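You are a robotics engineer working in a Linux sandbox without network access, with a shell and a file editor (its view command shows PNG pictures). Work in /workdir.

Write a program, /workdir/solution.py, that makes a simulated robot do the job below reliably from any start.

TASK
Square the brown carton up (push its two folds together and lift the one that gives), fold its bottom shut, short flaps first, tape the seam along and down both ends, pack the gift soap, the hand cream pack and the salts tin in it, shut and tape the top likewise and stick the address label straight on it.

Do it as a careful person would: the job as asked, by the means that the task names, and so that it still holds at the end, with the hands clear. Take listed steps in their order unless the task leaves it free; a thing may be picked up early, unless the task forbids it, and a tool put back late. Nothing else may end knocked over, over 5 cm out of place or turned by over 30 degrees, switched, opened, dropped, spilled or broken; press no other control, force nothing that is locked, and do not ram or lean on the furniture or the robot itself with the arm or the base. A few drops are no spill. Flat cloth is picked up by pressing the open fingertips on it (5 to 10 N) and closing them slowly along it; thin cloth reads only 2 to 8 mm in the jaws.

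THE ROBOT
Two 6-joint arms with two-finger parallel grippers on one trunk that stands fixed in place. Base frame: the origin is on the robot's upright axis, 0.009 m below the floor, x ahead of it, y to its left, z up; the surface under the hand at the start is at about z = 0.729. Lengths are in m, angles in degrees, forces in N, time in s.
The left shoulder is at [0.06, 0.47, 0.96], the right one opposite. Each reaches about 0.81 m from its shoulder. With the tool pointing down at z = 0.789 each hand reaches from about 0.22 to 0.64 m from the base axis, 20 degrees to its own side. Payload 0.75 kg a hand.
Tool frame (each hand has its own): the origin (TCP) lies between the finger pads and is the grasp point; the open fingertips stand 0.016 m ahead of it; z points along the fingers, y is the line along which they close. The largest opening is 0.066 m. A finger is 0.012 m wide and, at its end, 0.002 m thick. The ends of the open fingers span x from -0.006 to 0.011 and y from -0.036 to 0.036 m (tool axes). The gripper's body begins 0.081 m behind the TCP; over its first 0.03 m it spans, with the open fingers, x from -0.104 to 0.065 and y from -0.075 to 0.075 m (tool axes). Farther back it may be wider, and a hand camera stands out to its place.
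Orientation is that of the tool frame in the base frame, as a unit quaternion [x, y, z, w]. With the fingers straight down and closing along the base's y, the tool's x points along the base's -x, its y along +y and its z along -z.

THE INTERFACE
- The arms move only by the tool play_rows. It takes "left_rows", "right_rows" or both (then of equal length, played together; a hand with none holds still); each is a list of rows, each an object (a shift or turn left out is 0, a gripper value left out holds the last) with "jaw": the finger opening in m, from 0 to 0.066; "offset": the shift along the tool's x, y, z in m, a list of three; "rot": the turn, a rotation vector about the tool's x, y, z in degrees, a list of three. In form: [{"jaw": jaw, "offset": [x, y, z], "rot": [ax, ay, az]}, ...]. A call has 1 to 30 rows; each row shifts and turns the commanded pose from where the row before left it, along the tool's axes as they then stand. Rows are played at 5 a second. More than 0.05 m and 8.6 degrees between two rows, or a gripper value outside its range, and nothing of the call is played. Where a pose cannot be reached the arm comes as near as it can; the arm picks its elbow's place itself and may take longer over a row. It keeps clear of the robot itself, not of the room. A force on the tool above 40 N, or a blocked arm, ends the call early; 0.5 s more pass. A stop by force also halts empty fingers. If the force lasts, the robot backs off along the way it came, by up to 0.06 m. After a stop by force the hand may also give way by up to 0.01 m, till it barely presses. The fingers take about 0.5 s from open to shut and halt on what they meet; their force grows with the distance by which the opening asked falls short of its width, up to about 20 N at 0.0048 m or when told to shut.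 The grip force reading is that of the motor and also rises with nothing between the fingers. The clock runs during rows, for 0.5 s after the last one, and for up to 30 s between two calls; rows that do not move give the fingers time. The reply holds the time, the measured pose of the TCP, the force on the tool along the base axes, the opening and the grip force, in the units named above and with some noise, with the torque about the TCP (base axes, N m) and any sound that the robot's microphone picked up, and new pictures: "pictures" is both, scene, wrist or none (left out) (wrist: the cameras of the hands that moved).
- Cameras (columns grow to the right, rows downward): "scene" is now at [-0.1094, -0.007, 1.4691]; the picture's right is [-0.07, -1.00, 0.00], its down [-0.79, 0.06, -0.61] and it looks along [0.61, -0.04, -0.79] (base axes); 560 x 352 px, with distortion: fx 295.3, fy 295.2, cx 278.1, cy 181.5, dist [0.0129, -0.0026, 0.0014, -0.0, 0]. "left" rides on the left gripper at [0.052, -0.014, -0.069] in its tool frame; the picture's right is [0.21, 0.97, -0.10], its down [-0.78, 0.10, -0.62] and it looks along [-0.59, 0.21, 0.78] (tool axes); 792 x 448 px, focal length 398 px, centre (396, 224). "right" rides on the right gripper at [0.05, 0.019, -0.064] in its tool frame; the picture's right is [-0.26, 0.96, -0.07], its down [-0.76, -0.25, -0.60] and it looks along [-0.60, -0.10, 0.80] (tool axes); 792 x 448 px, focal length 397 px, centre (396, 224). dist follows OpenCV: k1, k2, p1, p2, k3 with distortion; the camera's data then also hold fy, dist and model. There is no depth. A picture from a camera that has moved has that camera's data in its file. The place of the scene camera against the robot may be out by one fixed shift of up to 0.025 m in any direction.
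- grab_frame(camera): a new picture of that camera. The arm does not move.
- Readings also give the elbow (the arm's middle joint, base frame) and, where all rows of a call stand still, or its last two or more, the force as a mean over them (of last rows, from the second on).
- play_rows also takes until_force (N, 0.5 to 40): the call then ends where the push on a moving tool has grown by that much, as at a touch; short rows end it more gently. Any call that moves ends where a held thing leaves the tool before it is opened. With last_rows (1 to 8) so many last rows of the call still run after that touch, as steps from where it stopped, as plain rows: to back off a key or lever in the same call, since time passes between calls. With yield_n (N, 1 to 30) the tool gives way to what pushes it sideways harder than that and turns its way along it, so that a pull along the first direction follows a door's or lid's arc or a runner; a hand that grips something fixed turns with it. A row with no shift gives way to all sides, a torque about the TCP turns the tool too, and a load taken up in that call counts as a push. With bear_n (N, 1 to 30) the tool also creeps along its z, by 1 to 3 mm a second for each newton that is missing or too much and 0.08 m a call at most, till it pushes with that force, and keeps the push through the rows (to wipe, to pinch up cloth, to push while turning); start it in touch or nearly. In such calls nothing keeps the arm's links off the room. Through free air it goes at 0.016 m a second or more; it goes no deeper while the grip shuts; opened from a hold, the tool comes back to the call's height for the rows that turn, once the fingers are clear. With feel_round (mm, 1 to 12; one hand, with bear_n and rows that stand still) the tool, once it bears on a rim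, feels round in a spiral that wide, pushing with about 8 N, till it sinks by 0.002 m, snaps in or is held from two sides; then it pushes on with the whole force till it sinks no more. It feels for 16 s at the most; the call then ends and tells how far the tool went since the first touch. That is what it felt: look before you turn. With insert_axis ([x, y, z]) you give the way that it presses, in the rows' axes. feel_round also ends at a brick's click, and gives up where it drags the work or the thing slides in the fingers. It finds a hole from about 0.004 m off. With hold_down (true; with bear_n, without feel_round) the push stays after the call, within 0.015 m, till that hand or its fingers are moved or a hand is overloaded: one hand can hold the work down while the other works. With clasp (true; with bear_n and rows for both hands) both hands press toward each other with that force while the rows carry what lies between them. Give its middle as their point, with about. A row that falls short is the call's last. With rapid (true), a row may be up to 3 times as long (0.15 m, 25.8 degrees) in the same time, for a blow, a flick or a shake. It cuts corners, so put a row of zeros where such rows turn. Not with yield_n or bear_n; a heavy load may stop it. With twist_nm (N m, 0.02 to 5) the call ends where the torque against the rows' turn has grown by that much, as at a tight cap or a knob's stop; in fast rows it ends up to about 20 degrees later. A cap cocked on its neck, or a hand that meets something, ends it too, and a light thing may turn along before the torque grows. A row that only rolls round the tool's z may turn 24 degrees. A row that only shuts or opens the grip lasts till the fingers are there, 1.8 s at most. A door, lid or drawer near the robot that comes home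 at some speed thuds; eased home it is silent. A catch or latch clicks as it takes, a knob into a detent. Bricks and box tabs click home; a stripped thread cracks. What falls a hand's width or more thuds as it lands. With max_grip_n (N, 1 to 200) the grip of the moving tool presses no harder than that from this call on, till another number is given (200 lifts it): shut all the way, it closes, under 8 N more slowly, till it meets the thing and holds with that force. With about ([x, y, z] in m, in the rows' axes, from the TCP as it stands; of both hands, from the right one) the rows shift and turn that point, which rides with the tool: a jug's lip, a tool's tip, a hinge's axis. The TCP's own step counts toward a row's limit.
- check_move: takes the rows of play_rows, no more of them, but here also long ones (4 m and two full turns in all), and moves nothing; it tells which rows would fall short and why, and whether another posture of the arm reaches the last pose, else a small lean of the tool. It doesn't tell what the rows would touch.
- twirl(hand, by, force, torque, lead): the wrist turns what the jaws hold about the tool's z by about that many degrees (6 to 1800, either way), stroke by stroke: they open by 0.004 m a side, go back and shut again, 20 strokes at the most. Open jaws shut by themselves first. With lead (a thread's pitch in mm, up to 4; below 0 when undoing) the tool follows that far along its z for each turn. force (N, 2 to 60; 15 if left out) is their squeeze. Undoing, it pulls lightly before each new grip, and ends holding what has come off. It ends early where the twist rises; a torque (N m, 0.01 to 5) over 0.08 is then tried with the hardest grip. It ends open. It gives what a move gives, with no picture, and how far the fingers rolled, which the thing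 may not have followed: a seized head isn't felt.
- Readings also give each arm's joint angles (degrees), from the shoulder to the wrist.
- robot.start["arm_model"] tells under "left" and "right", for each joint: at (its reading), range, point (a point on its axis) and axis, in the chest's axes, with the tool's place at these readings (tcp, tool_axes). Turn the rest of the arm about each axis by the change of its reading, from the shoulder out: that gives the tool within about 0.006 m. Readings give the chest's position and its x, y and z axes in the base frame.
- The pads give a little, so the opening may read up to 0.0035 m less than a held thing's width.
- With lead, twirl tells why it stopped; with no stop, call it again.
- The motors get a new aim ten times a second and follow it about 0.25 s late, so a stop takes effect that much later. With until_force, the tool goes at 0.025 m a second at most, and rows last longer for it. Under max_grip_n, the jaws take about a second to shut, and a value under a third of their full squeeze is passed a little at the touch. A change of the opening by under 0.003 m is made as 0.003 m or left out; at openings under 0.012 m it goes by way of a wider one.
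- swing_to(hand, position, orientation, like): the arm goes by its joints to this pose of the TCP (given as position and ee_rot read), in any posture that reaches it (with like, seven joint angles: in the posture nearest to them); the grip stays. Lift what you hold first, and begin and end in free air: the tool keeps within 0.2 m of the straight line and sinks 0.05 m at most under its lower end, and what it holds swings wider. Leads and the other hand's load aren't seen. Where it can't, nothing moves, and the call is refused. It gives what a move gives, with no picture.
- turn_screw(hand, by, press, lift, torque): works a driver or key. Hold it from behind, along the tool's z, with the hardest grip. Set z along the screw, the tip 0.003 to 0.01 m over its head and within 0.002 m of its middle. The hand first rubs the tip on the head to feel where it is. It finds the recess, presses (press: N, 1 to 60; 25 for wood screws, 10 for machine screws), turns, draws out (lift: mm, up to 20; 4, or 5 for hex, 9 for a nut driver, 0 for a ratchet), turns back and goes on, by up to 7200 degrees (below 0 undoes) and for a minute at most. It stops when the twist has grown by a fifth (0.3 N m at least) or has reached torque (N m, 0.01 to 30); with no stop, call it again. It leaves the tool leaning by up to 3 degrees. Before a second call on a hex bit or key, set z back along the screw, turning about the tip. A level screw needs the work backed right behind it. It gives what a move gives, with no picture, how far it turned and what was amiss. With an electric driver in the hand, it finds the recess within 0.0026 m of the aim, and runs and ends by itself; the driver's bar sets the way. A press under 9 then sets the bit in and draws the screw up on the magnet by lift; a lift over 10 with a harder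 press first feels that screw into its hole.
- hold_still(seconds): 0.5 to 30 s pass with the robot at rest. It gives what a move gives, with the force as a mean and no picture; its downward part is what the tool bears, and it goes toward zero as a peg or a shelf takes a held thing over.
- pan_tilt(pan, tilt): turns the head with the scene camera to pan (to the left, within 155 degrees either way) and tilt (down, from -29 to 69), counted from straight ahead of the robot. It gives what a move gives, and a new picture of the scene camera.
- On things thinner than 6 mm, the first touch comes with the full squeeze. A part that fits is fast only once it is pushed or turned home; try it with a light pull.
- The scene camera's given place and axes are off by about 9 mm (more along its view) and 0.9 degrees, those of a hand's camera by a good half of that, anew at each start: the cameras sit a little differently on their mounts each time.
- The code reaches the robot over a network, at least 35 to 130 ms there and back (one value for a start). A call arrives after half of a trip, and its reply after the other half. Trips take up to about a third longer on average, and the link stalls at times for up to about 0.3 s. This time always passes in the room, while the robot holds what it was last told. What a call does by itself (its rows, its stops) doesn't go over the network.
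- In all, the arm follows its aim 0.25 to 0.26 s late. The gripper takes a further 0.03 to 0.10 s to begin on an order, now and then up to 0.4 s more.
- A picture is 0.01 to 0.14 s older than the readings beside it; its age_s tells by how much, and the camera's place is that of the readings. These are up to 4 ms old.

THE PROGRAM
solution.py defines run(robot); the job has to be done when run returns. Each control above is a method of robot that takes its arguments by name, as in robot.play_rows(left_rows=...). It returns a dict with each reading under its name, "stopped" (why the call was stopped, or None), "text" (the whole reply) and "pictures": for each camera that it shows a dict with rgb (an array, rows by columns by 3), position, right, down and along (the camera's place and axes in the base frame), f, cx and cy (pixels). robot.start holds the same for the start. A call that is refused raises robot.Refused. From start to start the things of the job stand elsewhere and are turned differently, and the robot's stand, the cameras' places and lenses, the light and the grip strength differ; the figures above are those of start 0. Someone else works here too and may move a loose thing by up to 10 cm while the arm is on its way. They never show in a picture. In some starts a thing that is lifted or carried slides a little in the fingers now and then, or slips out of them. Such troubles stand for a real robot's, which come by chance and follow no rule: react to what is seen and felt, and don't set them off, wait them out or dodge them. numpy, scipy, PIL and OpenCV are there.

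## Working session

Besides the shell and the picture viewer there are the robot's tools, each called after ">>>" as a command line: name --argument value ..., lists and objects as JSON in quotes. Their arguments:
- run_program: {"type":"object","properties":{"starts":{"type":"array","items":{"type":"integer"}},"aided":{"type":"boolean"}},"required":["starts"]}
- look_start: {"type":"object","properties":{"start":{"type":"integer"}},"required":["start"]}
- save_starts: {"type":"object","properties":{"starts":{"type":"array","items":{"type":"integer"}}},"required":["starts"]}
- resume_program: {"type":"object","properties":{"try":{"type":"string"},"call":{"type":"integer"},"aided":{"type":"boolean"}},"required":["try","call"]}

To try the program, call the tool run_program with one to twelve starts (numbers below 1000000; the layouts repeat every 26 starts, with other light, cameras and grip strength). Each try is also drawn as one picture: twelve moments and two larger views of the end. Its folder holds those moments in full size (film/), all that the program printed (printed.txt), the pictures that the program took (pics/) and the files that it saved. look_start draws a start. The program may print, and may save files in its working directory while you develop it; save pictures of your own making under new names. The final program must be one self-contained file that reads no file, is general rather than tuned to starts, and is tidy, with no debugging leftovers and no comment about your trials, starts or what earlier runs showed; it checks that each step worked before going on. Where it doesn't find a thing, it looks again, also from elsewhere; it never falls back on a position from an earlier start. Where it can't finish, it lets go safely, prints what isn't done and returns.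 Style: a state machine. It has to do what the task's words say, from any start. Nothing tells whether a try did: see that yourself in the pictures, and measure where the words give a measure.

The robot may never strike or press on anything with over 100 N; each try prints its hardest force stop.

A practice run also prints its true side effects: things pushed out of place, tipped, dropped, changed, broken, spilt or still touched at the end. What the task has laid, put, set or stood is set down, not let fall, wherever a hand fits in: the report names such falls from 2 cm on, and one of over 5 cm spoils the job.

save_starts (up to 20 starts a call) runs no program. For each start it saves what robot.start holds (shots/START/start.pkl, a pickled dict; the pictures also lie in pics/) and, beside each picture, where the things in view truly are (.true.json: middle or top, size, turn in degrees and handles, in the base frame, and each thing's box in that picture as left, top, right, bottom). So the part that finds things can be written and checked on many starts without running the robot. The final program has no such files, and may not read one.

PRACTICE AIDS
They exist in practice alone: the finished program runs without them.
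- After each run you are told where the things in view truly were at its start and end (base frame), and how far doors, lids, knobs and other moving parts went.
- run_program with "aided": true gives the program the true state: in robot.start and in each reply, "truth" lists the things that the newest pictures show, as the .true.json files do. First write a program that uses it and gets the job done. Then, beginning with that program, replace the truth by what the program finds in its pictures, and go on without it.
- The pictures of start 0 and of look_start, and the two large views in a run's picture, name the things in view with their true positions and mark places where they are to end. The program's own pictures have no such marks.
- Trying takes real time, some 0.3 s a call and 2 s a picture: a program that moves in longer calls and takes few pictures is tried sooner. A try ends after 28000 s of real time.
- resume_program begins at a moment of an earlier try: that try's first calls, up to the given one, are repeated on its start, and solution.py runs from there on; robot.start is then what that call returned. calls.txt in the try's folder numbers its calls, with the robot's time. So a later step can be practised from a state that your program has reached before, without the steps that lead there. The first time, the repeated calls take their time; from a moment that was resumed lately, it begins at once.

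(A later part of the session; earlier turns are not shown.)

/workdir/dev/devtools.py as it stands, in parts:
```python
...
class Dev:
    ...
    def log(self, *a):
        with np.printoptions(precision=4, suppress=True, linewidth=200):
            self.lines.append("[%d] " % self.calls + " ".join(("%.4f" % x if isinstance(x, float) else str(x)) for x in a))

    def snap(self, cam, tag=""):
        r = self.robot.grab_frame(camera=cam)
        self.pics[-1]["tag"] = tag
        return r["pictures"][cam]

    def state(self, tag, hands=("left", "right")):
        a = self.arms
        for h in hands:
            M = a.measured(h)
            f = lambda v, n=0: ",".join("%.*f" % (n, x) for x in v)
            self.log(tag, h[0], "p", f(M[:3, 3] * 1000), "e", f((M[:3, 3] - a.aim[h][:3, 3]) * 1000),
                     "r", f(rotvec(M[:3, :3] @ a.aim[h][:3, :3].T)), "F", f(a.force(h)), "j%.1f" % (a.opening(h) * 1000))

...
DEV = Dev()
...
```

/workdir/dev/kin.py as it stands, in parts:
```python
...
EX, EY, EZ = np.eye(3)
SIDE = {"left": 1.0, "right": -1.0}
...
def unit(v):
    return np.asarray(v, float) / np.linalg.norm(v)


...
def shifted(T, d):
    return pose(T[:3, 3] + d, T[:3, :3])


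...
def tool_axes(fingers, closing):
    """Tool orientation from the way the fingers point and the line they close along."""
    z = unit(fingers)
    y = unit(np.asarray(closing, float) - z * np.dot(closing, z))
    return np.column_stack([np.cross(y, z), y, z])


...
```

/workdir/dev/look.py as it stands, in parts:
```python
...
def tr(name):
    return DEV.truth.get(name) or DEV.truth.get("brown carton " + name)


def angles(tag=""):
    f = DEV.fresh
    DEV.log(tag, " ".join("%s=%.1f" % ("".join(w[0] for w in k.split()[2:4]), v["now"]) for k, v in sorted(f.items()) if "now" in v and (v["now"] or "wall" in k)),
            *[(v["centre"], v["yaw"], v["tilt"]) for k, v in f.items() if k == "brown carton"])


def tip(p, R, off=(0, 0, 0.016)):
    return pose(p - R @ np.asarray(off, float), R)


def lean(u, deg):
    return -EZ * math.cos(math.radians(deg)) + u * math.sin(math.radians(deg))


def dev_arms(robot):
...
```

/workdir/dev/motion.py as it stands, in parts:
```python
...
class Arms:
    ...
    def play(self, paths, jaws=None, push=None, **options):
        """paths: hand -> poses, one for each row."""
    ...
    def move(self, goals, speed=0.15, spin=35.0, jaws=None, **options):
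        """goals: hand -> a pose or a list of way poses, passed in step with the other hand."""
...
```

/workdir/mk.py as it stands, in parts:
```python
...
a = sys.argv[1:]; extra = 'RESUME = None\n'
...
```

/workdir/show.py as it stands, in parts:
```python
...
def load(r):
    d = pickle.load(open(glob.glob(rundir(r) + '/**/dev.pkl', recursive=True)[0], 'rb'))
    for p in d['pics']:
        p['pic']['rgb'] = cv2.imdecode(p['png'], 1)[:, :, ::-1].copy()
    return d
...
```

```bash
cd /workdir && ls && ls dev runs && cat dev/kin.py && cat dev/motion.py
```

```text
__pycache__
dev
lg
mk.py
pics
runs
shots
show.py
solution.py
start0
tmp
dev:
devtools.py
kin.py
look.py
motion.py
x.py
x1.py
x2.py
x3.py

runs:
002_start1
004_start0
005_start0
006_start19
007_start19
008_start19
008_start3
009_start19
010_start19
011_start19
012_start19
013_start19
014_start19
import math
import re
import numpy as np
import cv2
from scipy.spatial.transform import Rotation as Rot

EX, EY, EZ = np.eye(3)
SIDE = {"left": 1.0, "right": -1.0}
UPPER_ARM, UPPER_BEND, FOREARM, HAND = math.hypot(0.3, 0.06), math.atan2(0.06, 0.3), 0.3, 0.2
JOINT_RANGE = np.array([[-175, 175], [-104, 70], [2, 178], [-175, 175], [-105, 126], [-175, 175]], float)


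def vec(*a):
    return np.array(a, float)


def unit(v):
    return np.asarray(v, float) / np.linalg.norm(v)


def turn(axis, degrees):
    return Rot.from_rotvec(unit(axis) * math.radians(degrees)).as_matrix()


def pose(p=(0, 0, 0), R=np.eye(3)):
    T = np.eye(4)
    T[:3, :3], T[:3, 3] = R, p
    return T


def inverse(T):
    return pose(-T[:3, :3].T @ T[:3, 3], T[:3, :3].T)


def apply(T, points):
    return np.asarray(points, float) @ T[:3, :3].T + T[:3, 3]


def shifted(T, d):
    return pose(T[:3, 3] + d, T[:3, :3])


def rotvec(R):
    return np.degrees(Rot.from_matrix(R).as_rotvec())


def tool_axes(fingers, closing):
    """Tool orientation from the way the fingers point and the line they close along."""
    z = unit(fingers)
    y = unit(np.asarray(closing, float) - z * np.dot(closing, z))
    return np.column_stack([np.cross(y, z), y, z])


def between(A, B, t):
    R = A[:3, :3] @ Rot.from_rotvec(np.radians(rotvec(A[:3, :3].T @ B[:3, :3])) * t).as_matrix()
    return pose(A[:3, 3] + t * (B[:3, 3] - A[:3, 3]), R)


def wrap(degrees, period=360.0):
    return (degrees + period / 2) % period - period / 2


def shoulder(hand):
    return vec(0.06, 0.47 * SIDE[hand], 0.9602)


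def forward(hand, q):
    """Tool pose for six joint angles."""
    s = -SIDE[hand]
    waist = turn(EZ, s * q[0])
    elbow = shoulder(hand) + waist @ turn(EY, q[1]) @ vec(0.06, 0, 0.3)
    fore = waist @ turn(EY, q[1] + q[2])
    R = fore @ turn(EZ, s * q[3]) @ turn(EY, q[4]) @ turn(EZ, s * q[5])
    return pose(elbow + fore[:, 2] * FOREARM + R[:, 2] * HAND, R)


def postures(hand, T):
    """Both wrist solutions (elbow up) for a tool pose; none where it is out of reach."""
    s = -SIDE[hand]
    w = T[:3, 3] - T[:3, 2] * HAND - shoulder(hand)
    d = np.linalg.norm(w)
    if d > UPPER_ARM + FOREARM - 0.003:
        return []
    azimuth = math.degrees(math.atan2(w[1], w[0]))
    lean = math.atan2(math.hypot(w[0], w[1]), w[2])
    upper = lean - math.acos((UPPER_ARM ** 2 + d * d - FOREARM ** 2) / (2 * UPPER_ARM * d))
    fore = lean + math.acos((FOREARM ** 2 + d * d - UPPER_ARM ** 2) / (2 * FOREARM * d))
    q1, q2 = math.degrees(upper - UPPER_BEND), math.degrees(fore - upper + UPPER_BEND)
    M = (turn(EZ, azimuth) @ turn(EY, q1 + q2)).T @ T[:3, :3]
    bend = math.degrees(math.acos(np.clip(M[2, 2], -1, 1)))
    a, b = math.degrees(math.atan2(M[1, 2], M[0, 2])), math.degrees(math.atan2(M[2, 1], -M[2, 0]))
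    return [vec(s * azimuth, q1, q2, s * a, bend, s * b),
            vec(s * azimuth, q1, q2, s * wrap(a + 180), -bend, s * wrap(b + 180))]


def joint_margin(q):
    return min((q - JOINT_RANGE[:, 0]).min(), (JOINT_RANGE[:, 1] - q).min())


class Trouble(Exception):
    pass


JOINT_DRAG = vec(0.12, 0.55, 0.35, 0.15, 0.26, 0.22)
JOINT_GIVE = vec(0.75, 0.2, 0.25, 1.5, 0.7, 5.0)


def jacobian(hand, q):
    """Tool speed and spin for each joint's turn (per radian)."""
    s = -SIDE[hand]
    waist = turn(EZ, s * q[0])
    fore = waist @ turn(EY, q[1] + q[2])
    T = forward(hand, q)
    elbow = shoulder(hand) + waist @ turn(EY, q[1]) @ vec(0.06, 0, 0.3)
    wrist = T[:3, 3] - HAND * T[:3, 2]
    axes = np.array([s * EZ, waist[:, 1], waist[:, 1], s * fore[:, 2], (fore @ turn(EZ, s * q[3]))[:, 1], T[:3, 2]])
    arms = T[:3, 3] - np.array([shoulder(hand), shoulder(hand), elbow, wrist, wrist, wrist])
    return np.vstack([np.cross(axes, arms).T, axes.T])


def joint_sag(hand, q, push):
    """How far each joint gives under the arm's weight and the tool's push (force and torque)."""
    def heights(q):
        T = forward(hand, q)
        return vec((turn(EY, q[1]) @ vec(0.06, 0, 0.3))[2], T[2, 3] - HAND * T[2, 2], 0.1 * T[2, 2])
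    levers = np.array([heights(q + d) - heights(q) for d in np.eye(6) * 0.01]) / math.radians(0.01)
    return -(levers @ vec(0.7, 1.5, 1)) * vec(0, 1.36, 0.9, 5, 2.5, 0) - JOINT_GIVE * (push @ jacobian(hand, q))


def nearest_posture(hand, T, q):
    options = [p for p in postures(hand, T) if joint_margin(p) > 0]
    if not options:
        raise Trouble(f"the {hand} arm cannot reach {np.round(T[:3, 3], 3)}")
    return min(options, key=lambda p: np.abs(p - q).sum())


class Arms:
    """Plays absolute tool poses as rows, leading each joint by its friction and sag."""

    def __init__(self, robot):
        self.robot = robot
        self.reading = robot.start
        self.aim = {h: self.measured(h) for h in SIDE}
        self.command = dict(self.aim)
        self.drag = {h: np.zeros(6) for h in SIDE}
        self.load = {h: np.zeros(6) for h in SIDE}
        self.jaw = {h: self.opening(h) for h in SIDE}

    def measured(self, hand):
        r = self.reading
        return pose(r[hand + "_position"], Rot.from_quat(r[hand + "_ee_rot"]).as_matrix())

    def joints(self, hand):
        return np.delete(np.array(self.reading[hand + "_joint angles"], float), 2)

    def force(self, hand):
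        return np.array(self.reading[hand + "_contact_force"], float)

    def opening(self, hand):
        return self.reading[hand + "_opening"]

    def note(self, reply):
        self.reading = {**self.reading, **reply}
        DEV.record(self, reply)
        return reply

    def swing(self, hand, T, like=None):
        q = nearest_posture(hand, T, vec(0, 0, 90, 0, 120, 0) if like is None else like)
        q = q - joint_sag(hand, q, self.load[hand])
        C = forward(hand, q)
        reply = self.robot.swing_to(hand=hand, position=C[:3, 3].tolist(),
                                    orientation=Rot.from_matrix(C[:3, :3]).as_quat().tolist(),
                                    like=np.insert(q, 2, 0).tolist())
        self.aim[hand], self.command[hand], self.drag[hand] = T, C, np.zeros(6)
        return self.note(reply)

    def _commands(self, hand, path, push):
        q = self.joints(hand)
        if postures(hand, self.aim[hand]):
            q = min(postures(hand, self.aim[hand]), key=lambda p: np.abs(p - q).sum())
        out = []
        pushes = np.linspace(self.load[hand], self.load[hand] if push is None else np.r_[push, np.zeros(3)][:6], len(path) + 1)
        for T, self.load[hand] in zip(path, pushes[1:]):
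            before, q = q, nearest_posture(hand, T, q)
            if np.abs(q - before).max() > 45:
                DEV.log("JUMP", hand, before, q)
            self.drag[hand] = np.clip(self.drag[hand] + 4 * (q - before), -JOINT_DRAG, JOINT_DRAG)
            out.append(forward(hand, q + self.drag[hand] - joint_sag(hand, q, self.load[hand])))
        return out

    def play(self, paths, jaws=None, push=None, **options):
        """paths: hand -> poses, one for each row."""
        count = max(len(p) for p in paths.values())
        paths = {h: list(p) + [p[-1]] * (count - len(p)) for h, p in paths.items()}
        commands = {h: [self.command[h]] + self._commands(h, p, (push or {}).get(h)) for h, p in paths.items()}
        for first in range(0, count, 30):
            last = min(count, first + 30)
            rows = {}
            for hand, C in commands.items():
                steps = [inverse(C[i]) @ C[i + 1] for i in range(first, last)]
                rows[hand + "_rows"] = [{"offset": s[:3, 3].tolist(), "rot": rotvec(s[:3, :3]).tolist()} for s in steps]
                if jaws and hand in jaws and first == 0:
                    rows[hand + "_rows"][0]["jaw"] = self.jaw[hand] = float(jaws[hand])
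            reply = self.robot.play_rows(**rows, **options)
            self.reading = {**self.reading, **reply}
            stop = reply["stopped"] or ""
            for hand, C in commands.items():
                self.aim[hand], self.command[hand] = paths[hand][last - 1], C[last]
                if stop:
                    q = self.joints(hand)
                    self.aim[hand] = self.measured(hand)
                    self.drag[hand], self.load[hand] = np.zeros(6), np.zeros(6)
                    self.command[hand] = forward(hand, q - joint_sag(hand, q, self.load[hand]))
                    if "row's line" in stop:
                        i = first + int(re.search(r"row (\d+)", stop).group(1))
                        d = C[i][:3, 3] - C[i - 1][:3, 3]
                        t = (self.command[hand][:3, 3] - C[i][:3, 3]) @ d / max(d @ d, 1e-12)
                        self.command[hand] = shifted(C[i], t * d)
                        self.aim[hand][:3, :3] = paths[hand][i - 1][:3, :3]
            self.note(reply)
            if stop:
                DEV.log("stopped:", stop[8:70])
                break
        return reply

    def move(self, goals, speed=0.15, spin=35.0, jaws=None, **options):
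        """goals: hand -> a pose or a list of way poses, passed in step with the other hand."""
        goals = {h: [g] if isinstance(g, np.ndarray) else list(g) for h, g in goals.items()}
        at = {h: self.aim[h] for h in goals}
        paths = {h: [] for h in goals}
        for k in range(max(len(g) for g in goals.values())):
            to = {h: g[min(k, len(g) - 1)] for h, g in goals.items()}
            count = 1
            for h in goals:
                step = inverse(at[h]) @ to[h]
                count = max(count, math.ceil(np.linalg.norm(step[:3, 3]) * 5 / speed - 1e-6),
                            math.ceil(np.linalg.norm(rotvec(step[:3, :3])) * 5 / spin - 1e-6))
            for h in goals:
                paths[h] += [between(at[h], to[h], (i + 1) / count) for i in range(count)]
            at = to
        return self.play(paths, jaws, **options)

    def grip(self, hand, width, rows=1, **options):
        self.jaw[hand] = width
        return self.note(self.robot.play_rows(**{hand + "_rows": [{"jaw": float(width)}] * rows}, **options))
```

```bash
cd /workdir && cat dev/devtools.py dev/look.py mk.py && cat dev/x.py && sed -n '/^def experiment/,$p' runs/013_start19/solution.py
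```

```text
import pickle, os, traceback


class Dev:
    def __init__(self):
        self.rec = []
        self.lines = []
        self.pics = []
        self.calls = 0
        self.truth = {}
        self.arms = None

    def wrap(self, robot):
        dev = self

        class W:
            Refused = robot.Refused
            start = robot.start

            def __getattr__(self, name):
                def call(**kw):
                    dev.calls += 1
                    try:
                        r = getattr(robot, name)(**kw)
                    except robot.Refused as e:
                        dev.log("REFUSED", name, e)
                        raise
                    dev.last = (name, {k: v for k, v in kw.items() if not k.endswith("_rows")})
                    dev.seen(r)
                    for k in r:
                        if not k.startswith(("left", "right", "chest", "head", "time", "text", "truth", "pictures", "stopped", "taken")) or "short" in k:
                            dev.log("NOTE", k, r[k])
                    return r
                return call
        self.robot = W()
        self.seen(robot.start)
        return self.robot

    def seen(self, r):
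        self.fresh = {t["name"]: t for t in r.get("truth") or []}
        self.truth.update(self.fresh)
        for cam, p in (r.get("pictures") or {}).items():
            rd = self.arms.reading if self.arms else r
            rd = {**rd, **r}
            self.pics.append(dict(call=self.calls, cam=cam, tag="", truth=self.fresh,
                                  reading={k: v for k, v in rd.items() if k not in ("pictures", "truth", "text", "arm_model")},
                                  png=cv2.imencode(".png", p["rgb"][:, :, ::-1])[1],
                                  pic={k: v for k, v in p.items() if k != "rgb"}))

    def record(self, arms, reply):
        self.arms = arms
        self.rec.append(dict(call=self.calls, what=self.last, aim={h: T.copy() for h, T in arms.aim.items()}, command=dict(arms.command), drag=dict(arms.drag), load=dict(arms.load), jaw=dict(arms.jaw),
                             reply={k: v for k, v in reply.items() if k != "pictures"}))

    def log(self, *a):
        with np.printoptions(precision=4, suppress=True, linewidth=200):
            self.lines.append("[%d] " % self.calls + " ".join(("%.4f" % x if isinstance(x, float) else str(x)) for x in a))

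    def snap(self, cam, tag=""):
        r = self.robot.grab_frame(camera=cam)
        self.pics[-1]["tag"] = tag
        return r["pictures"][cam]

    def state(self, tag, hands=("left", "right")):
        a = self.arms
        for h in hands:
            M = a.measured(h)
            f = lambda v, n=0: ",".join("%.*f" % (n, x) for x in v)
            self.log(tag, h[0], "p", f(M[:3, 3] * 1000), "e", f((M[:3, 3] - a.aim[h][:3, 3]) * 1000),
                     "r", f(rotvec(M[:3, :3] @ a.aim[h][:3, :3].T)), "F", f(a.force(h)), "j%.1f" % (a.opening(h) * 1000))

    def save(self):
        pickle.dump(dict(rec=self.rec, pics=self.pics, marks=getattr(self, "marks", {})), open("dev.pkl", "wb"))
        open("log.txt", "w").write("\n".join(self.lines) + "\n")


DEV = Dev()


def run(robot):
    robot = DEV.wrap(robot)
    try:
        experiment(robot)
    except Exception:
        DEV.log(traceback.format_exc())
        print(traceback.format_exc()[-600:])
    DEV.save()


def cam_in_tool(robot, hand):
    p = robot.start["pictures"].get(hand) or robot.grab_frame(camera=hand)["pictures"][hand]
    r = robot.start
    T = pose(r[hand + "_position"], Rot.from_quat(r[hand + "_ee_rot"]).as_matrix())
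    return inverse(T) @ pose(p["position"], np.column_stack([p["right"], p["down"], p["along"]]))


def view_pose(C, hand, target, direction, dist, rolls=range(-180, 180, 15)):
    ray = unit(C[:3, :3] @ vec(0, -0.25, 1))
    A = tool_axes(ray, EY)
    best = None
    for roll in rolls:
        d = unit(direction)
        B = turn(d, roll) @ tool_axes(d, np.cross(EZ, d) if abs(d[2]) < 0.99 else EY)
        R = B @ A.T
        T = pose(np.asarray(target) - d * dist - R @ C[:3, 3], R)
        qs = postures(hand, T)
        if not qs or joint_margin(qs[0]) < 3:
            continue
        low = apply(T, [[0, .036, .016], [0, -.036, .016], [-.104, 0, -.09], [.065, 0, -.09], [0, .075, -.09], [0, -.075, -.09]])[:, 2].min()
        score = min(low, 0.82) - 1e-5 * abs(qs[0][5])
        if best is None or score > best[0]:
            best = score, T
    return best


def tr(name):
    return DEV.truth.get(name) or DEV.truth.get("brown carton " + name)


def angles(tag=""):
    f = DEV.fresh
    DEV.log(tag, " ".join("%s=%.1f" % ("".join(w[0] for w in k.split()[2:4]), v["now"]) for k, v in sorted(f.items()) if "now" in v and (v["now"] or "wall" in k)),
            *[(v["centre"], v["yaw"], v["tilt"]) for k, v in f.items() if k == "brown carton"])


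def tip(p, R, off=(0, 0, 0.016)):
    return pose(p - R @ np.asarray(off, float), R)


def lean(u, deg):
    return -EZ * math.cos(math.radians(deg)) + u * math.sin(math.radians(deg))


def dev_arms(robot):
    if RESUME:
        robot.start = {**RESUME["arms"]["reading"], **robot.start}
    A = Arms(robot); DEV.arms = A
    if RESUME:
        DEV.calls = RESUME["call"]
        for k, v in RESUME["arms"].items():
            if k != "reading":
                setattr(A, k, v)
    return A
#!/usr/bin/env python3
"""mk.py [-r RUN CALL] files...: builds solution.py from library parts (+ the remembered state for a resume)"""
import sys, pickle, base64, zlib, py_compile, show
a = sys.argv[1:]; extra = 'RESUME = None\n'
if a[0] == '-r':
    d = pickle.load(open(show.rundir(a[1]) + '/dev.pkl', 'rb')); call = int(a[2])
    r = [r for r in d['rec'] if r['call'] <= call][-1]
    st = {k: r[k] for k in ('aim', 'command', 'drag', 'load', 'jaw')}; st['reading'] = {k: v for k, v in r['reply'].items() if k not in ('truth', 'text')}
    marks = {c: m for c, m in d['marks'].items() if c <= call}
    blob = dict(arms=st, call=call, mark=marks[max(marks)] if marks else None)
    extra = 'import base64, zlib\nRESUME = pickle.loads(zlib.decompress(base64.b64decode(%r)))\n' % base64.b64encode(zlib.compress(pickle.dumps(blob)))
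    a = a[3:]
s = ''.join(open('/workdir/dev/' + f + '.py').read() for f in ['kin', 'motion', 'devtools']) + extra + ''.join(open('/workdir/dev/' + f + '.py').read() for f in ['look'] + a)
open('/workdir/solution.py', 'w').write(s); py_compile.compile('/workdir/solution.py', doraise=True)


def experiment(robot):
    A = dev_arms(robot)
    u = turn(EZ, 2) @ EY
    T0 = A.aim["right"]
    for a in (3, 4, 6, 8, 11, 15, 20):
        d = 0.15 * (u * (1 - math.cos(math.radians(a))) + EZ * (math.sin(math.radians(a)) - 0.035))
        r = A.move({"right": shifted(T0, d)}, speed=0.02); DEV.state("lift%d" % a); angles()
        if r["stopped"]: break
    DEV.snap("scene"); angles()
def experiment(robot):
    A = dev_arms(robot)
    p = robot.pan_tilt(pan=0, tilt=50)["pictures"]["scene"]
    z0 = tr("order tray")["foot_top_z"][0]
    def frame():
        Pr = np.array(tr("back wall")["pivot"]); Pm = np.array(tr("left wall")["pivot"])
        u = unit((Pm - Pr) * [1, 1, 0]); Pr[2] = z0
        return Pr, Pr + 0.37 * u, u
    Pr, Pl, u = frame()
    D0 = tip(Pr + 0.10 * u + 0.03 * EZ, tool_axes(-EZ, u))
    A.swing("right", shifted(D0, 0.05 * EZ))
    A.move({"right": shifted(D0, -0.017 * EZ)}, speed=0.08)
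    A.move({"right": A.aim["right"]}, push={"right": -6 * EZ}); DEV.state("press", ["right"])
    A.move({"right": shifted(A.aim["right"], 0.015 * u)}, speed=0.03)
    A.move({"right": shifted(A.aim["right"], 0.05 * EZ)}, push={"right": 0 * EZ})
    def at(h, out, up):
        Pr, Pl, u = frame(); s = SIDE[h]
        return tip((Pl if s > 0 else Pr) + s * out * u + up * EZ, tool_axes(lean(-s * u, 25), u), (0, s * 0.033, 0.016))
    dz = {}
    for h in SIDE:
        A.swing(h, at(h, 0.008, 0.06)); A.move({h: at(h, 0.008, 0.012)})
        A.move({h: at(h, 0.008, -0.003)}, speed=0.02); DEV.state("table", [h])
        dz[h] = A.measured(h)[2, 3] - at(h, 0, 0)[2, 3]
    DEV.log(dz)
    for hl, hr in ((0.003, 0.008), (0.002, 0.010), (0.0045, 0.007)):
        H = {"left": hl + dz["left"], "right": hr + dz["right"]}
        A.move({h: [at(h, 0.008, H[h]), at(h, 0.0, H[h])] for h in SIDE}, speed=0.02); DEV.state("at")
        for F in (8, 16, 22, 26):
            r = A.play({h: [A.aim[h]] * 5 for h in SIDE}, push={h: -SIDE[h] * F * u for h in SIDE}); angles("F%d" % F)
            if r["stopped"] or tr("left wall")["now"] > 5: break
        DEV.state("end")
        DEV.snap("left"); DEV.snap("right")
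        if r["stopped"] or tr("left wall")["now"] > 5: break
        A.play({h: [A.aim[h]] * 5 for h in SIDE}, push={h: 0 * u for h in SIDE})
        A.move({h: at(h, 0.008, 0.012) for h in SIDE})
```

```bash
cd /workdir
./lg 14 | tail -30; python3 -c "
import json
d=json.load(open('shots/19/pics/000_scene.true.json'))
for t in (d if isinstance(d,list) else d['things']): print(t)
"; ls runs/014_start19 runs/014_start19/film
```

```text
[18] lift3 l p 352,165,760 e 2,-0,1 r -0,-0,0 F -10,34,5 j66.0
[18] lift3 r p 365,-157,767 e -0,1,-2 r 1,1,-1 F 3,-25,-9 j66.0
[18]  bw=177.5 fb=0.2 lw=2.5 ([0.357, 0.081, 0.729], -88.0, 0)
[19] lift4 l p 352,165,760 e 2,-0,1 r -0,-0,0 F -11,34,6 j66.0
[19] lift4 r p 365,-157,768 e -0,1,-4 r 1,1,-2 F 9,-23,-12 j66.0
[19]  bw=177.4 fb=0.2 lw=2.6 ([0.357, 0.081, 0.729], -88.0, 0)
[20] lift6 l p 352,165,760 e 2,-0,1 r -0,-0,0 F -10,34,5 j66.0
[20] lift6 r p 365,-157,773 e -0,0,-4 r 1,1,-2 F 4,-23,-11 j66.0
[20]  bw=175.4 fb=0.2 lw=4.6 ([0.357, 0.081, 0.729], -88.0, 0)
[21] lift8 l p 352,165,760 e 2,-0,1 r -0,-0,0 F -10,31,6 j66.0
[21] lift8 r p 365,-156,780 e 0,0,-2 r 1,1,-2 F 1,-27,-10 j66.0
[21]  bw=172.9 fb=0.2 lw=7.1 ([0.357, 0.081, 0.729], -88.0, 0)
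[22] lift11 l p 352,165,760 e 2,-0,1 r -0,-0,0 F -9,31,5 j66.0
[22] lift11 r p 365,-155,788 e 0,0,-2 r 1,1,-2 F 0,-26,-8 j66.0
[22]  bw=169.5 fb=0.2 lw=10.5 ([0.357, 0.081, 0.729], -88.0, 0)
[23] lift15 l p 352,165,760 e 2,-0,1 r -0,0,1 F -10,32,5 j66.0
[23] lift15 r p 366,-152,801 e 1,1,1 r 1,1,-2 F -1,-28,-5 j66.0
[23]  bw=164.5 fb=0.2 lw=15.5 ([0.357, 0.081, 0.729], -88.0, 0)
[24] lift20 l p 352,165,760 e 2,-0,0 r -0,0,1 F -11,31,6 j66.0
[24] lift20 r p 368,-147,818 e 3,2,6 r 1,1,-2 F -2,-27,-1 j66.0
[24]  bw=157.7 fb=0.2 lw=22.4 ([0.358, 0.081, 0.729], -87.0, 0)
[25]  bw=157.7 fb=0.2 lw=22.4 rb=0.1 ([0.358, 0.081, 0.729], -87.0, 0)
{'name': 'brown carton', 'centre': [0.35, 0.069, 0.729], 'size': [0.22, 0.101, 0.004], 'yaw': -87.0, 'tilt': 0, 'foot_top_z': [0.727, 0.731]}
{'name': 'gift soap', 'centre': [0.319, 0.418, 0.749], 'size': [0.09, 0.056, 0.033], 'yaw': 69.0, 'tilt': 0, 'foot_top_z': [0.732, 0.765], 'box': [176, 173, 208, 200]}
{'name': 'brown carton inside', 'top': [0.306, 0.066, 0.806], 'size': [0.208, 0.138], 'yaw': -87.0}
{'name': 'hand cream pack', 'centre': [0.413, 0.371, 0.75], 'size': [0.106, 0.038, 0.036], 'yaw': 53.0, 'tilt': 0, 'foot_top_z': [0.732, 0.768], 'box': [200, 155, 226, 181]}
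{'name': 'salts tin', 'centre': [0.483, 0.356, 0.754], 'size': [0.051, 0.051, 0.043], 'yaw': -176.0, 'tilt': 0, 'foot_top_z': [0.732, 0.775], 'box': [216, 146, 230, 162]}
{'name': 'address label', 'centre': [0.461, -0.417, 0.811], 'size': [0.076, 0.114, 0.0], 'yaw': -81.0, 'tilt': 0, 'foot_top_z': [0.81, 0.811]}
{'name': 'brown carton back wall', 'centre': [0.359, -0.081, 0.738], 'moves': 'turns', 'axis': [-1.0, -0.06, 0.0], 'pivot': [0.366, -0.19, 0.736], 'now': 178.0, 'shut_open': [90.0, 0.0], 'box': [299, 184, 364, 216]}
{'name': 'order tray', 'centre': [0.399, 0.384, 0.733], 'size': [0.153, 0.244, 0.012], 'yaw': -110.0, 'tilt': 0, 'foot_top_z': [0.727, 0.739], 'box': [172, 145, 245, 205]}
{'name': 'brown carton left wall', 'centre': [0.348, 0.104, 0.736], 'moves': 'turns', 'axis': [-1.0, -0.06, 0.0], 'pivot': [0.353, 0.029, 0.737], 'now': 2.0, 'shut_open': [90.0, 0.0], 'box': [257, 182, 301, 208]}
{'name': 'brown carton back bottom flap', 'centre': [0.27, -0.086, 0.738], 'handles': [[0.243, -0.123, 0.738]], 'moves': 'turns', 'axis': [0.06, -1.0, 0.0], 'pivot': [0.309, -0.084, 0.738], 'now': 0.0, 'shut_open': [90.0, 0.0], 'box': [298, 209, 365, 238]}
{'name': 'brown carton back top flap', 'centre': [0.448, -0.075, 0.738], 'handles': [[0.478, -0.073, 0.738]], 'moves': 'turns', 'axis': [-0.06, 1.0, 0.0], 'pivot': [0.41, -0.077, 0.738], 'now': 0.0, 'shut_open': [90.0, 0.0], 'box': [302, 168, 361, 191]}
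{'name': 'brown carton front bottom flap', 'centre': [0.261, 0.064, 0.729], 'handles': [[0.23, 0.098, 0.729]], 'moves': 'turns', 'axis': [-0.06, 1.0, 0.0], 'pivot': [0.3, 0.066, 0.729], 'now': 0.0, 'shut_open': [90.0, 0.0], 'box': [263, 210, 318, 233]}
{'name': 'brown carton front top flap', 'centre': [0.439, 0.074, 0.729], 'handles': [[0.468, 0.076, 0.729]], 'moves': 'turns', 'axis': [0.06, -1.0, 0.0], 'pivot': [0.401, 0.072, 0.729], 'now': 0.0, 'shut_open': [90.0, 0.0], 'box': [300, 170, 304, 185]}
{'name': 'brown carton left bottom flap', 'centre': [0.263, 0.099, 0.736], 'handles': [[0.235, 0.073, 0.736]], 'moves': 'turns', 'axis': [0.06, -1.0, 0.03], 'pivot': [0.301, 0.101, 0.736], 'now': 0.0, 'shut_open': [90.0, 0.0], 'box': [253, 204, 298, 228]}
{'name': 'brown carton left top flap', 'centre': [0.433, 0.109, 0.736], 'handles': [[0.462, 0.111, 0.736]], 'moves': 'turns', 'axis': [-0.06, 1.0, -0.03], 'pivot': [0.395, 0.107, 0.736], 'now': 0.0, 'shut_open': [90.0, 0.0], 'box': [262, 167, 302, 186]}
{'name': 'red tape gun', 'centre': [0.431, -0.274, 0.764], 'size': [0.307, 0.125, 0.058], 'yaw': 9.0, 'tilt': 0, 'foot_top_z': [0.735, 0.793], 'handles': [[0.341, -0.307, 0.764]], 'box': [367, 153, 411, 230]}
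runs/014_start19:
calls.txt
dev.pkl
film
film.png
log.txt
pics
printed.txt
solution.py

runs/014_start19/film:
00_0s.png
01_5s.png
02_5s.png
03_12s.png
04_18s.png
05_18s.png
06_24s.png
07_24s.png
08_30s.png
09_31s.png
10_31s.png
11_31s.png
```

View /workdir/start0/pics/000_scene.png

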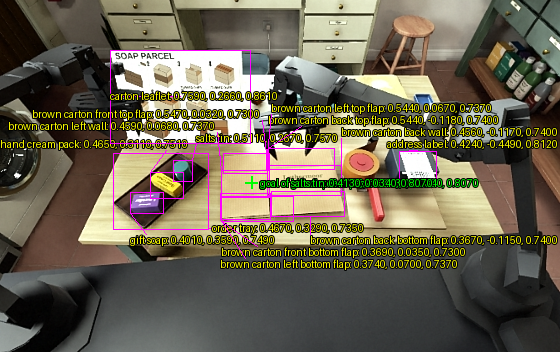

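```bash
cd /workdir && cat > dev/x.py << 'EOF'


def experiment(robot):
    A = dev_arms(robot)
    DEV.snap("scene")
    z0 = 0.727
    Pr = np.array(tr("back wall")["pivot"]); Pm = np.array(tr("left wall")["pivot"])
    u = unit((Pm - Pr) * [1, 1, 0])
    a0 = math.radians(tr("left wall")["now"])
    H = Pr + 0.15 * (u * math.cos(a0) - EZ * math.sin(a0)); Pl = H + 0.22 * u
    DEV.log(H, Pl)
    for F in (12, 6, 3, 0):
        A.play({h: [A.aim[h]] * 3 for h in SIDE}, push={h: -SIDE[h] * F * u for h in SIDE}); angles("F%d" % F)
    A.move({"left": shifted(A.aim["left"], 0.02 * u + 0.01 * EZ)}); angles("left off")
    L = lambda out, up: tip(Pl + out * u + up * EZ, tool_axes(lean(-u, 48), u))
    A.move({"left": [shifted(A.aim["left"], 0.04 * u), L(0.02, 0.01), L(0.01, 0.001), L(0.003, 0.001)]}, jaws={"left": 0.0}, speed=0.05); DEV.state("L", ["left"]); angles()
    def Rr(a, ln):
        a = math.radians(a)
        return tip(H + 0.15 * (-u * math.cos(a) + EZ * math.sin(a)) - 0.002 * u, tool_axes(lean(u, ln), u), (0, -0.033, 0.016 - 0.015 * min(1, a)))
    for a in (30, 40, 50, 60, 70, 80, 90):
        r = A.move({"right": Rr(a, 25)}, speed=0.05); DEV.state("a%d" % a, ["right"]); angles()
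    DEV.snap("scene")
    for a in (80, 70, 60, 50, 90, 100, 110, 90, 80, 70, 60):
        r = A.move({"right": Rr(a, 25)}, speed=0.05); angles("a%d" % a)
    DEV.snap("scene")
EOF
./mk.py -r 14 24 x
```

```text
(no output)
```

>>> resume_program --try "runs/014_start19" --call 24 --aided true

```text
start 19: the program ran to its end; ended at 64 s after 27 calls; force stops 0; side effects: parcel right is still touched; parcel tray is still touched; picture: runs/015_start19/film.png
truly, at the start (base frame, m): brown carton middle [0.35, 0.069, 0.729], turned -87.0 degrees; gift soap middle [0.319, 0.418, 0.749], turned 69.0 degrees; brown carton inside top [0.306, 0.066, 0.806], turned -87.0 degrees; hand cream pack middle [0.413, 0.371, 0.75], turned 53.0 degrees; salts tin middle [0.483, 0.356, 0.754], turned -176.0 degrees; address label middle [0.461, -0.417, 0.811], turned -81.0 degrees; brown carton back wall middle [0.359, -0.081, 0.738], turned to 178.0 degrees (shut 90.0, open 0.0); order tray middle [0.399, 0.384, 0.733], turned -110.0 degrees; brown carton left wall middle [0.348, 0.104, 0.736], turned to 2.0 degrees (shut 90.0, open 0.0); brown carton back bottom flap middle [0.27, -0.086, 0.738], turned to 0.0 degrees (shut 90.0, open 0.0); brown carton back top flap middle [0.448, -0.075, 0.738], turned to 0.0 degrees (shut 90.0, open 0.0); brown carton front bottom flap middle [0.261, 0.064, 0.729], turned to 0.0 degrees (shut 90.0, open 0.0); brown carton front top flap middle [0.439, 0.074, 0.729], turned to 0.0 degrees (shut 90.0, open 0.0); brown carton left bottom flap middle [0.263, 0.099, 0.736], turned to 0.0 degrees (shut 90.0, open 0.0); brown carton left top flap middle [0.433, 0.109, 0.736], turned to 0.0 degrees (shut 90.0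, open 0.0); red tape gun middle [0.431, -0.274, 0.764], turned 9.0 degrees
truly, at the end (base frame, m): brown carton middle [0.364, 0.047, 0.729], turned -84.0 degrees; gift soap middle [0.321, 0.416, 0.749], turned 69.0 degrees; hand cream pack middle [0.416, 0.368, 0.75], turned 54.0 degrees; salts tin middle [0.485, 0.353, 0.754], turned -176.0 degrees; address label middle [0.461, -0.417, 0.811], turned -81.0 degrees; brown carton back wall middle [0.366, 0.026, 0.881], turned to 98.2 degrees (shut 90.0, open 0.0); brown carton left wall middle [0.354, 0.147, 0.806], turned to 81.8 degrees (shut 90.0, open 0.0); brown carton right wall middle [0.376, -0.075, 0.805], turned to 81.8 degrees (shut 90.0, open 0.0); brown carton left top flap middle [0.439, 0.156, 0.806], turned to 0.0 degrees (shut 90.0, open 0.0); brown carton back bottom flap middle [0.278, 0.017, 0.881], turned to 0.0 degrees (shut 90.0, open 0.0); brown carton right bottom flap middle [0.292, -0.084, 0.805], turned to 0.1 degrees (shut 90.0, open 0.0); brown carton back top flap middle [0.455, 0.034, 0.881], turned to 0.0 degrees (shut 90.0, open 0.0); brown carton left bottom flap middle [0.27, 0.139, 0.806], turned to 0.0 degrees (shut 90.0, open 0.0); brown carton right top flap middle [0.461, -0.067, 0.805], turned to 0.0 degrees (shut 90.0, open 0.0); order tray middle [0.402, 0.382, 0.733], turned -110.0 degrees; brown carton front top flap middle [0.452, 0.055, 0.729], turned to 0.0 degrees (shut 90.0, open 0.0)
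truly, parts that move: brown carton back wall turns from 90 (shut) to 0 (open) degrees: 178 at the start, 52.8 to 178 on the way, 98.2 at the end; brown carton left wall turns from 90 (shut) to 0 (open) degrees: 2 at the start, 2 to 127.2 on the way, 81.8 at the end; brown carton back bottom flap turns from 90 (shut) to 0 (open) degrees: 0 at the start, 0 to 0 on the way, 0 at the end; brown carton back top flap turns from 90 (shut) to 0 (open) degrees: 0 at the start, 0 to 0 on the way, 0 at the end; brown carton front bottom flap turns from 90 (shut) to 0 (open) degrees: 0 at the start, 0 to 0.5 on the way, 0.5 at the end; brown carton front top flap turns from 90 (shut) to 0 (open) degrees: 0 at the start, 0 to 0 on the way, 0 at the end; brown carton left bottom flap turns from 90 (shut) to 0 (open) degrees: 0 at the start, 0 to 0 on the way, 0 at the end; brown carton left top flap turns from 90 (shut) to 0 (open) degrees: 0 at the start, 0 to 0 on the way, 0 at the end
```

```bash
cd /workdir && ./lg && ./show.py l -c 3 -s 2 --crop 180,80,420,260
```

```text
[25] [ 0.364  -0.0285  0.7308] [0.353  0.1912 0.7308]
[26] F12 bw=157.8 fb=0.2 lw=22.2 rb=0.1 ([0.358, 0.081, 0.729], -87.0, 0)
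[27] F6 bw=157.9 fb=0.2 lw=22.1 rb=0.1 ([0.358, 0.081, 0.729], -87.0, 0)
[28] F3 bw=161.7 fb=0.2 lw=18.3 rb=0.1 ([0.357, 0.082, 0.732], -87.0, 1)
[29] F0 bw=166.3 fb=0.3 lw=13.7 rb=0.1 ([0.358, 0.083, 0.736], -87.0, 3)
[30] left off bw=167.4 fb=0.3 lw=12.6 rb=0.1 ([0.357, 0.084, 0.736], -87.0, 4)
[31] L l p 356,211,745 e 4,5,3 r -0,0,1 F -8,8,14 j0.0
[31]  bw=167.5 fb=0.3 lw=12.5 rb=0.1 ([0.357, 0.084, 0.737], -87.0, 4)
[32] a30 r p 370,-136,829 e 1,-2,2 r -0,0,-0 F -4,-5,-5 j66.0
[32]  bw=167.5 fb=0.3 lw=12.5 rb=0.1 ([0.355, 0.094, 0.74], -86.0, 6)
[33] a40 r p 376,-129,842 e 7,-11,-4 r -1,1,-1 F 0,-6,-8 j66.0
[33]  bw=160.6 fb=0.3 lw=19.4 rb=0.1 ([0.357, 0.095, 0.739], -85.0, 5)
[34] a50 r p 374,-108,857 e 6,-10,-5 r -1,0,-1 F -2,-6,-5 j66.0
[34]  bw=140.0 fb=0.3 lw=40.0 rb=0.1 ([0.357, 0.095, 0.729], -85.0, 0)
[35] a60 r p 376,-86,878 e 10,-11,3 r -0,-0,-2 F -10,-16,7 j66.0
[35]  bw=128.2 fb=0.3 lw=51.8 rb=0.1 ([0.359, 0.095, 0.729], -84.0, 0)
[36] a70 r p 377,-61,895 e 12,-8,9 r 0,-1,-1 F -10,-17,10 j66.0
[36]  bw=116.2 fb=0.3 lw=63.9 rb=0.1 ([0.361, 0.095, 0.729], -83.0, 0)
[37] a80 r p 373,-29,908 e 9,-2,14 r 1,-1,-1 F -9,-13,12 j65.8
[37]  bw=102.5 fb=0.3 lw=77.5 rb=0.1 ([0.361, 0.095, 0.73], -83.0, 0)
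[38] a90 r p 369,0,911 e 7,1,15 r 1,-1,-1 F -8,-11,9 j65.5
[38]  bw=90.5 fb=0.3 lw=89.5 rb=0.1 ([0.361, 0.094, 0.73], -83.0, 0)
[40] a80 bw=101.6 fb=0.3 lw=78.4 rb=0.1 ([0.361, 0.094, 0.73], -83.0, 0)
[41] a70 bw=113.6 fb=0.3 lw=66.4 rb=0.1 ([0.361, 0.095, 0.729], -83.0, 0)
[42] a60 bw=126.2 fb=0.3 lw=53.8 rb=0.1 ([0.361, 0.095, 0.729], -83.0, 0)
[43] a50 bw=136.8 fb=0.3 lw=43.2 rb=0.1 ([0.363, 0.096, 0.729], -85.0, 0)
[44] a90 bw=91.2 fb=0.3 lw=88.8 rb=0.1 ([0.363, 0.096, 0.731], -83.0, 1)
[45] a100 bw=82.6 fb=0.3 lw=97.4 rb=0.1 ([0.365, 0.096, 0.731], -84.0, 1)
[46] a110 bw=52.8 fb=0.3 lw=127.2 rb=0.1 ([0.372, 0.053, 0.74], -84.0, 6)
[47] a90 bw=71.9 fb=0.5 lw=108.1 rb=0.1 ([0.364, 0.047, 0.729], -84.0, 0)
[48] a80 bw=81.0 fb=0.5 lw=99.0 rb=0.1 ([0.364, 0.047, 0.729], -84.0, 0)
[49] a70 bw=90.0 fb=0.5 lw=90.0 rb=0.1 ([0.364, 0.046, 0.729], -84.0, 0)
[50] a60 bw=98.0 fb=0.5 lw=82.0 rb=0.1 ([0.364, 0.047, 0.729], -84.0, 0)
```

View /workdir/tmp/a.png

```text
read_image /workdir/tmp/a.png failed: ret.returncode=1, ret.stderr=b'convert: the picture is 4752x1188 pixels; each side may be at most 4096\n'
```

```bash
cd /workdir && cat show.py && ./show.py l -c 3 -s 0.7 --crop 180,80,420,260
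```

```text
#!/usr/bin/env python3
"""show.py RUN [indices...] [-c cols] [-s scale] [--crop x0,y0,x1,y1]: mosaic of a run's pictures in tmp/a.png"""
import sys, pickle, glob, argparse, cv2, numpy as np
def rundir(r):
    n, _, st = str(r).partition(':')
    if n == 'l': n = max(int(d.split('/')[-1].split('_')[0]) for d in glob.glob('/workdir/runs/*_start*'))
    return sorted(glob.glob('/workdir/runs/%03d_start%s' % (int(n), st or '*')))[0]
def load(r):
    d = pickle.load(open(glob.glob(rundir(r) + '/**/dev.pkl', recursive=True)[0], 'rb'))
    for p in d['pics']:
        p['pic']['rgb'] = cv2.imdecode(p['png'], 1)[:, :, ::-1].copy()
    return d
def mosaic(ims, cols):
    h = max(i.shape[0] for i in ims); w = max(i.shape[1] for i in ims)
    cols = min(cols, len(ims)); rows = -(-len(ims) // cols)
    out = np.zeros((rows * h, cols * w, 3), np.uint8)
    for k, i in enumerate(ims):
        out[k // cols * h:k // cols * h + i.shape[0], k % cols * w:k % cols * w + i.shape[1]] = i
    return out
if __name__ == '__main__':
    ap = argparse.ArgumentParser(); ap.add_argument('run'); ap.add_argument('idx', nargs='*', type=int)
    ap.add_argument('-c', type=int, default=2); ap.add_argument('-s', type=float, default=1); ap.add_argument('--crop', default='150,105,414,254'); ap.add_argument('--cam'); ap.add_argument('-l', action='store_true'); ap.add_argument('-t')
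    a = ap.parse_args(); d = load(a.run); ims = []
    for k, p in enumerate(d['pics']):
        if a.l: print(k, p['call'], p['cam'], p['tag'], end='; ')
        if (a.idx and k not in a.idx) or (not a.idx and p['call'] == 0) or (a.cam and p['cam'] not in a.cam) or (a.t and a.t not in p['tag']): continue
        im = p['pic']['rgb'][:, :, ::-1]
        if p['cam'] == 'scene':
            x0, y0, x1, y1 = map(int, a.crop.split(',')); f = 792 / (x1 - x0) * a.s
            im = cv2.resize(im[y0:y1, x0:x1], None, fx=f, fy=f, interpolation=cv2.INTER_CUBIC)
        else:
            if p['pic']['down'][2] > 0: im = im[::-1, ::-1]
            im = cv2.resize(im, None, fx=a.s, fy=a.s, interpolation=cv2.INTER_AREA if a.s < 1 else cv2.INTER_CUBIC)
        im = im.copy(); t = '%d c%d %s %s' % (k, p['call'], p['cam'][0], p['tag'])
        cv2.putText(im, t, (3, 14), 0, 0.5, (0, 0, 0), 3); cv2.putText(im, t, (3, 14), 0, 0.5, (0, 255, 255), 1); ims.append(im)
    if ims: cv2.imwrite('/workdir/tmp/a.png', mosaic(ims, a.c))
```

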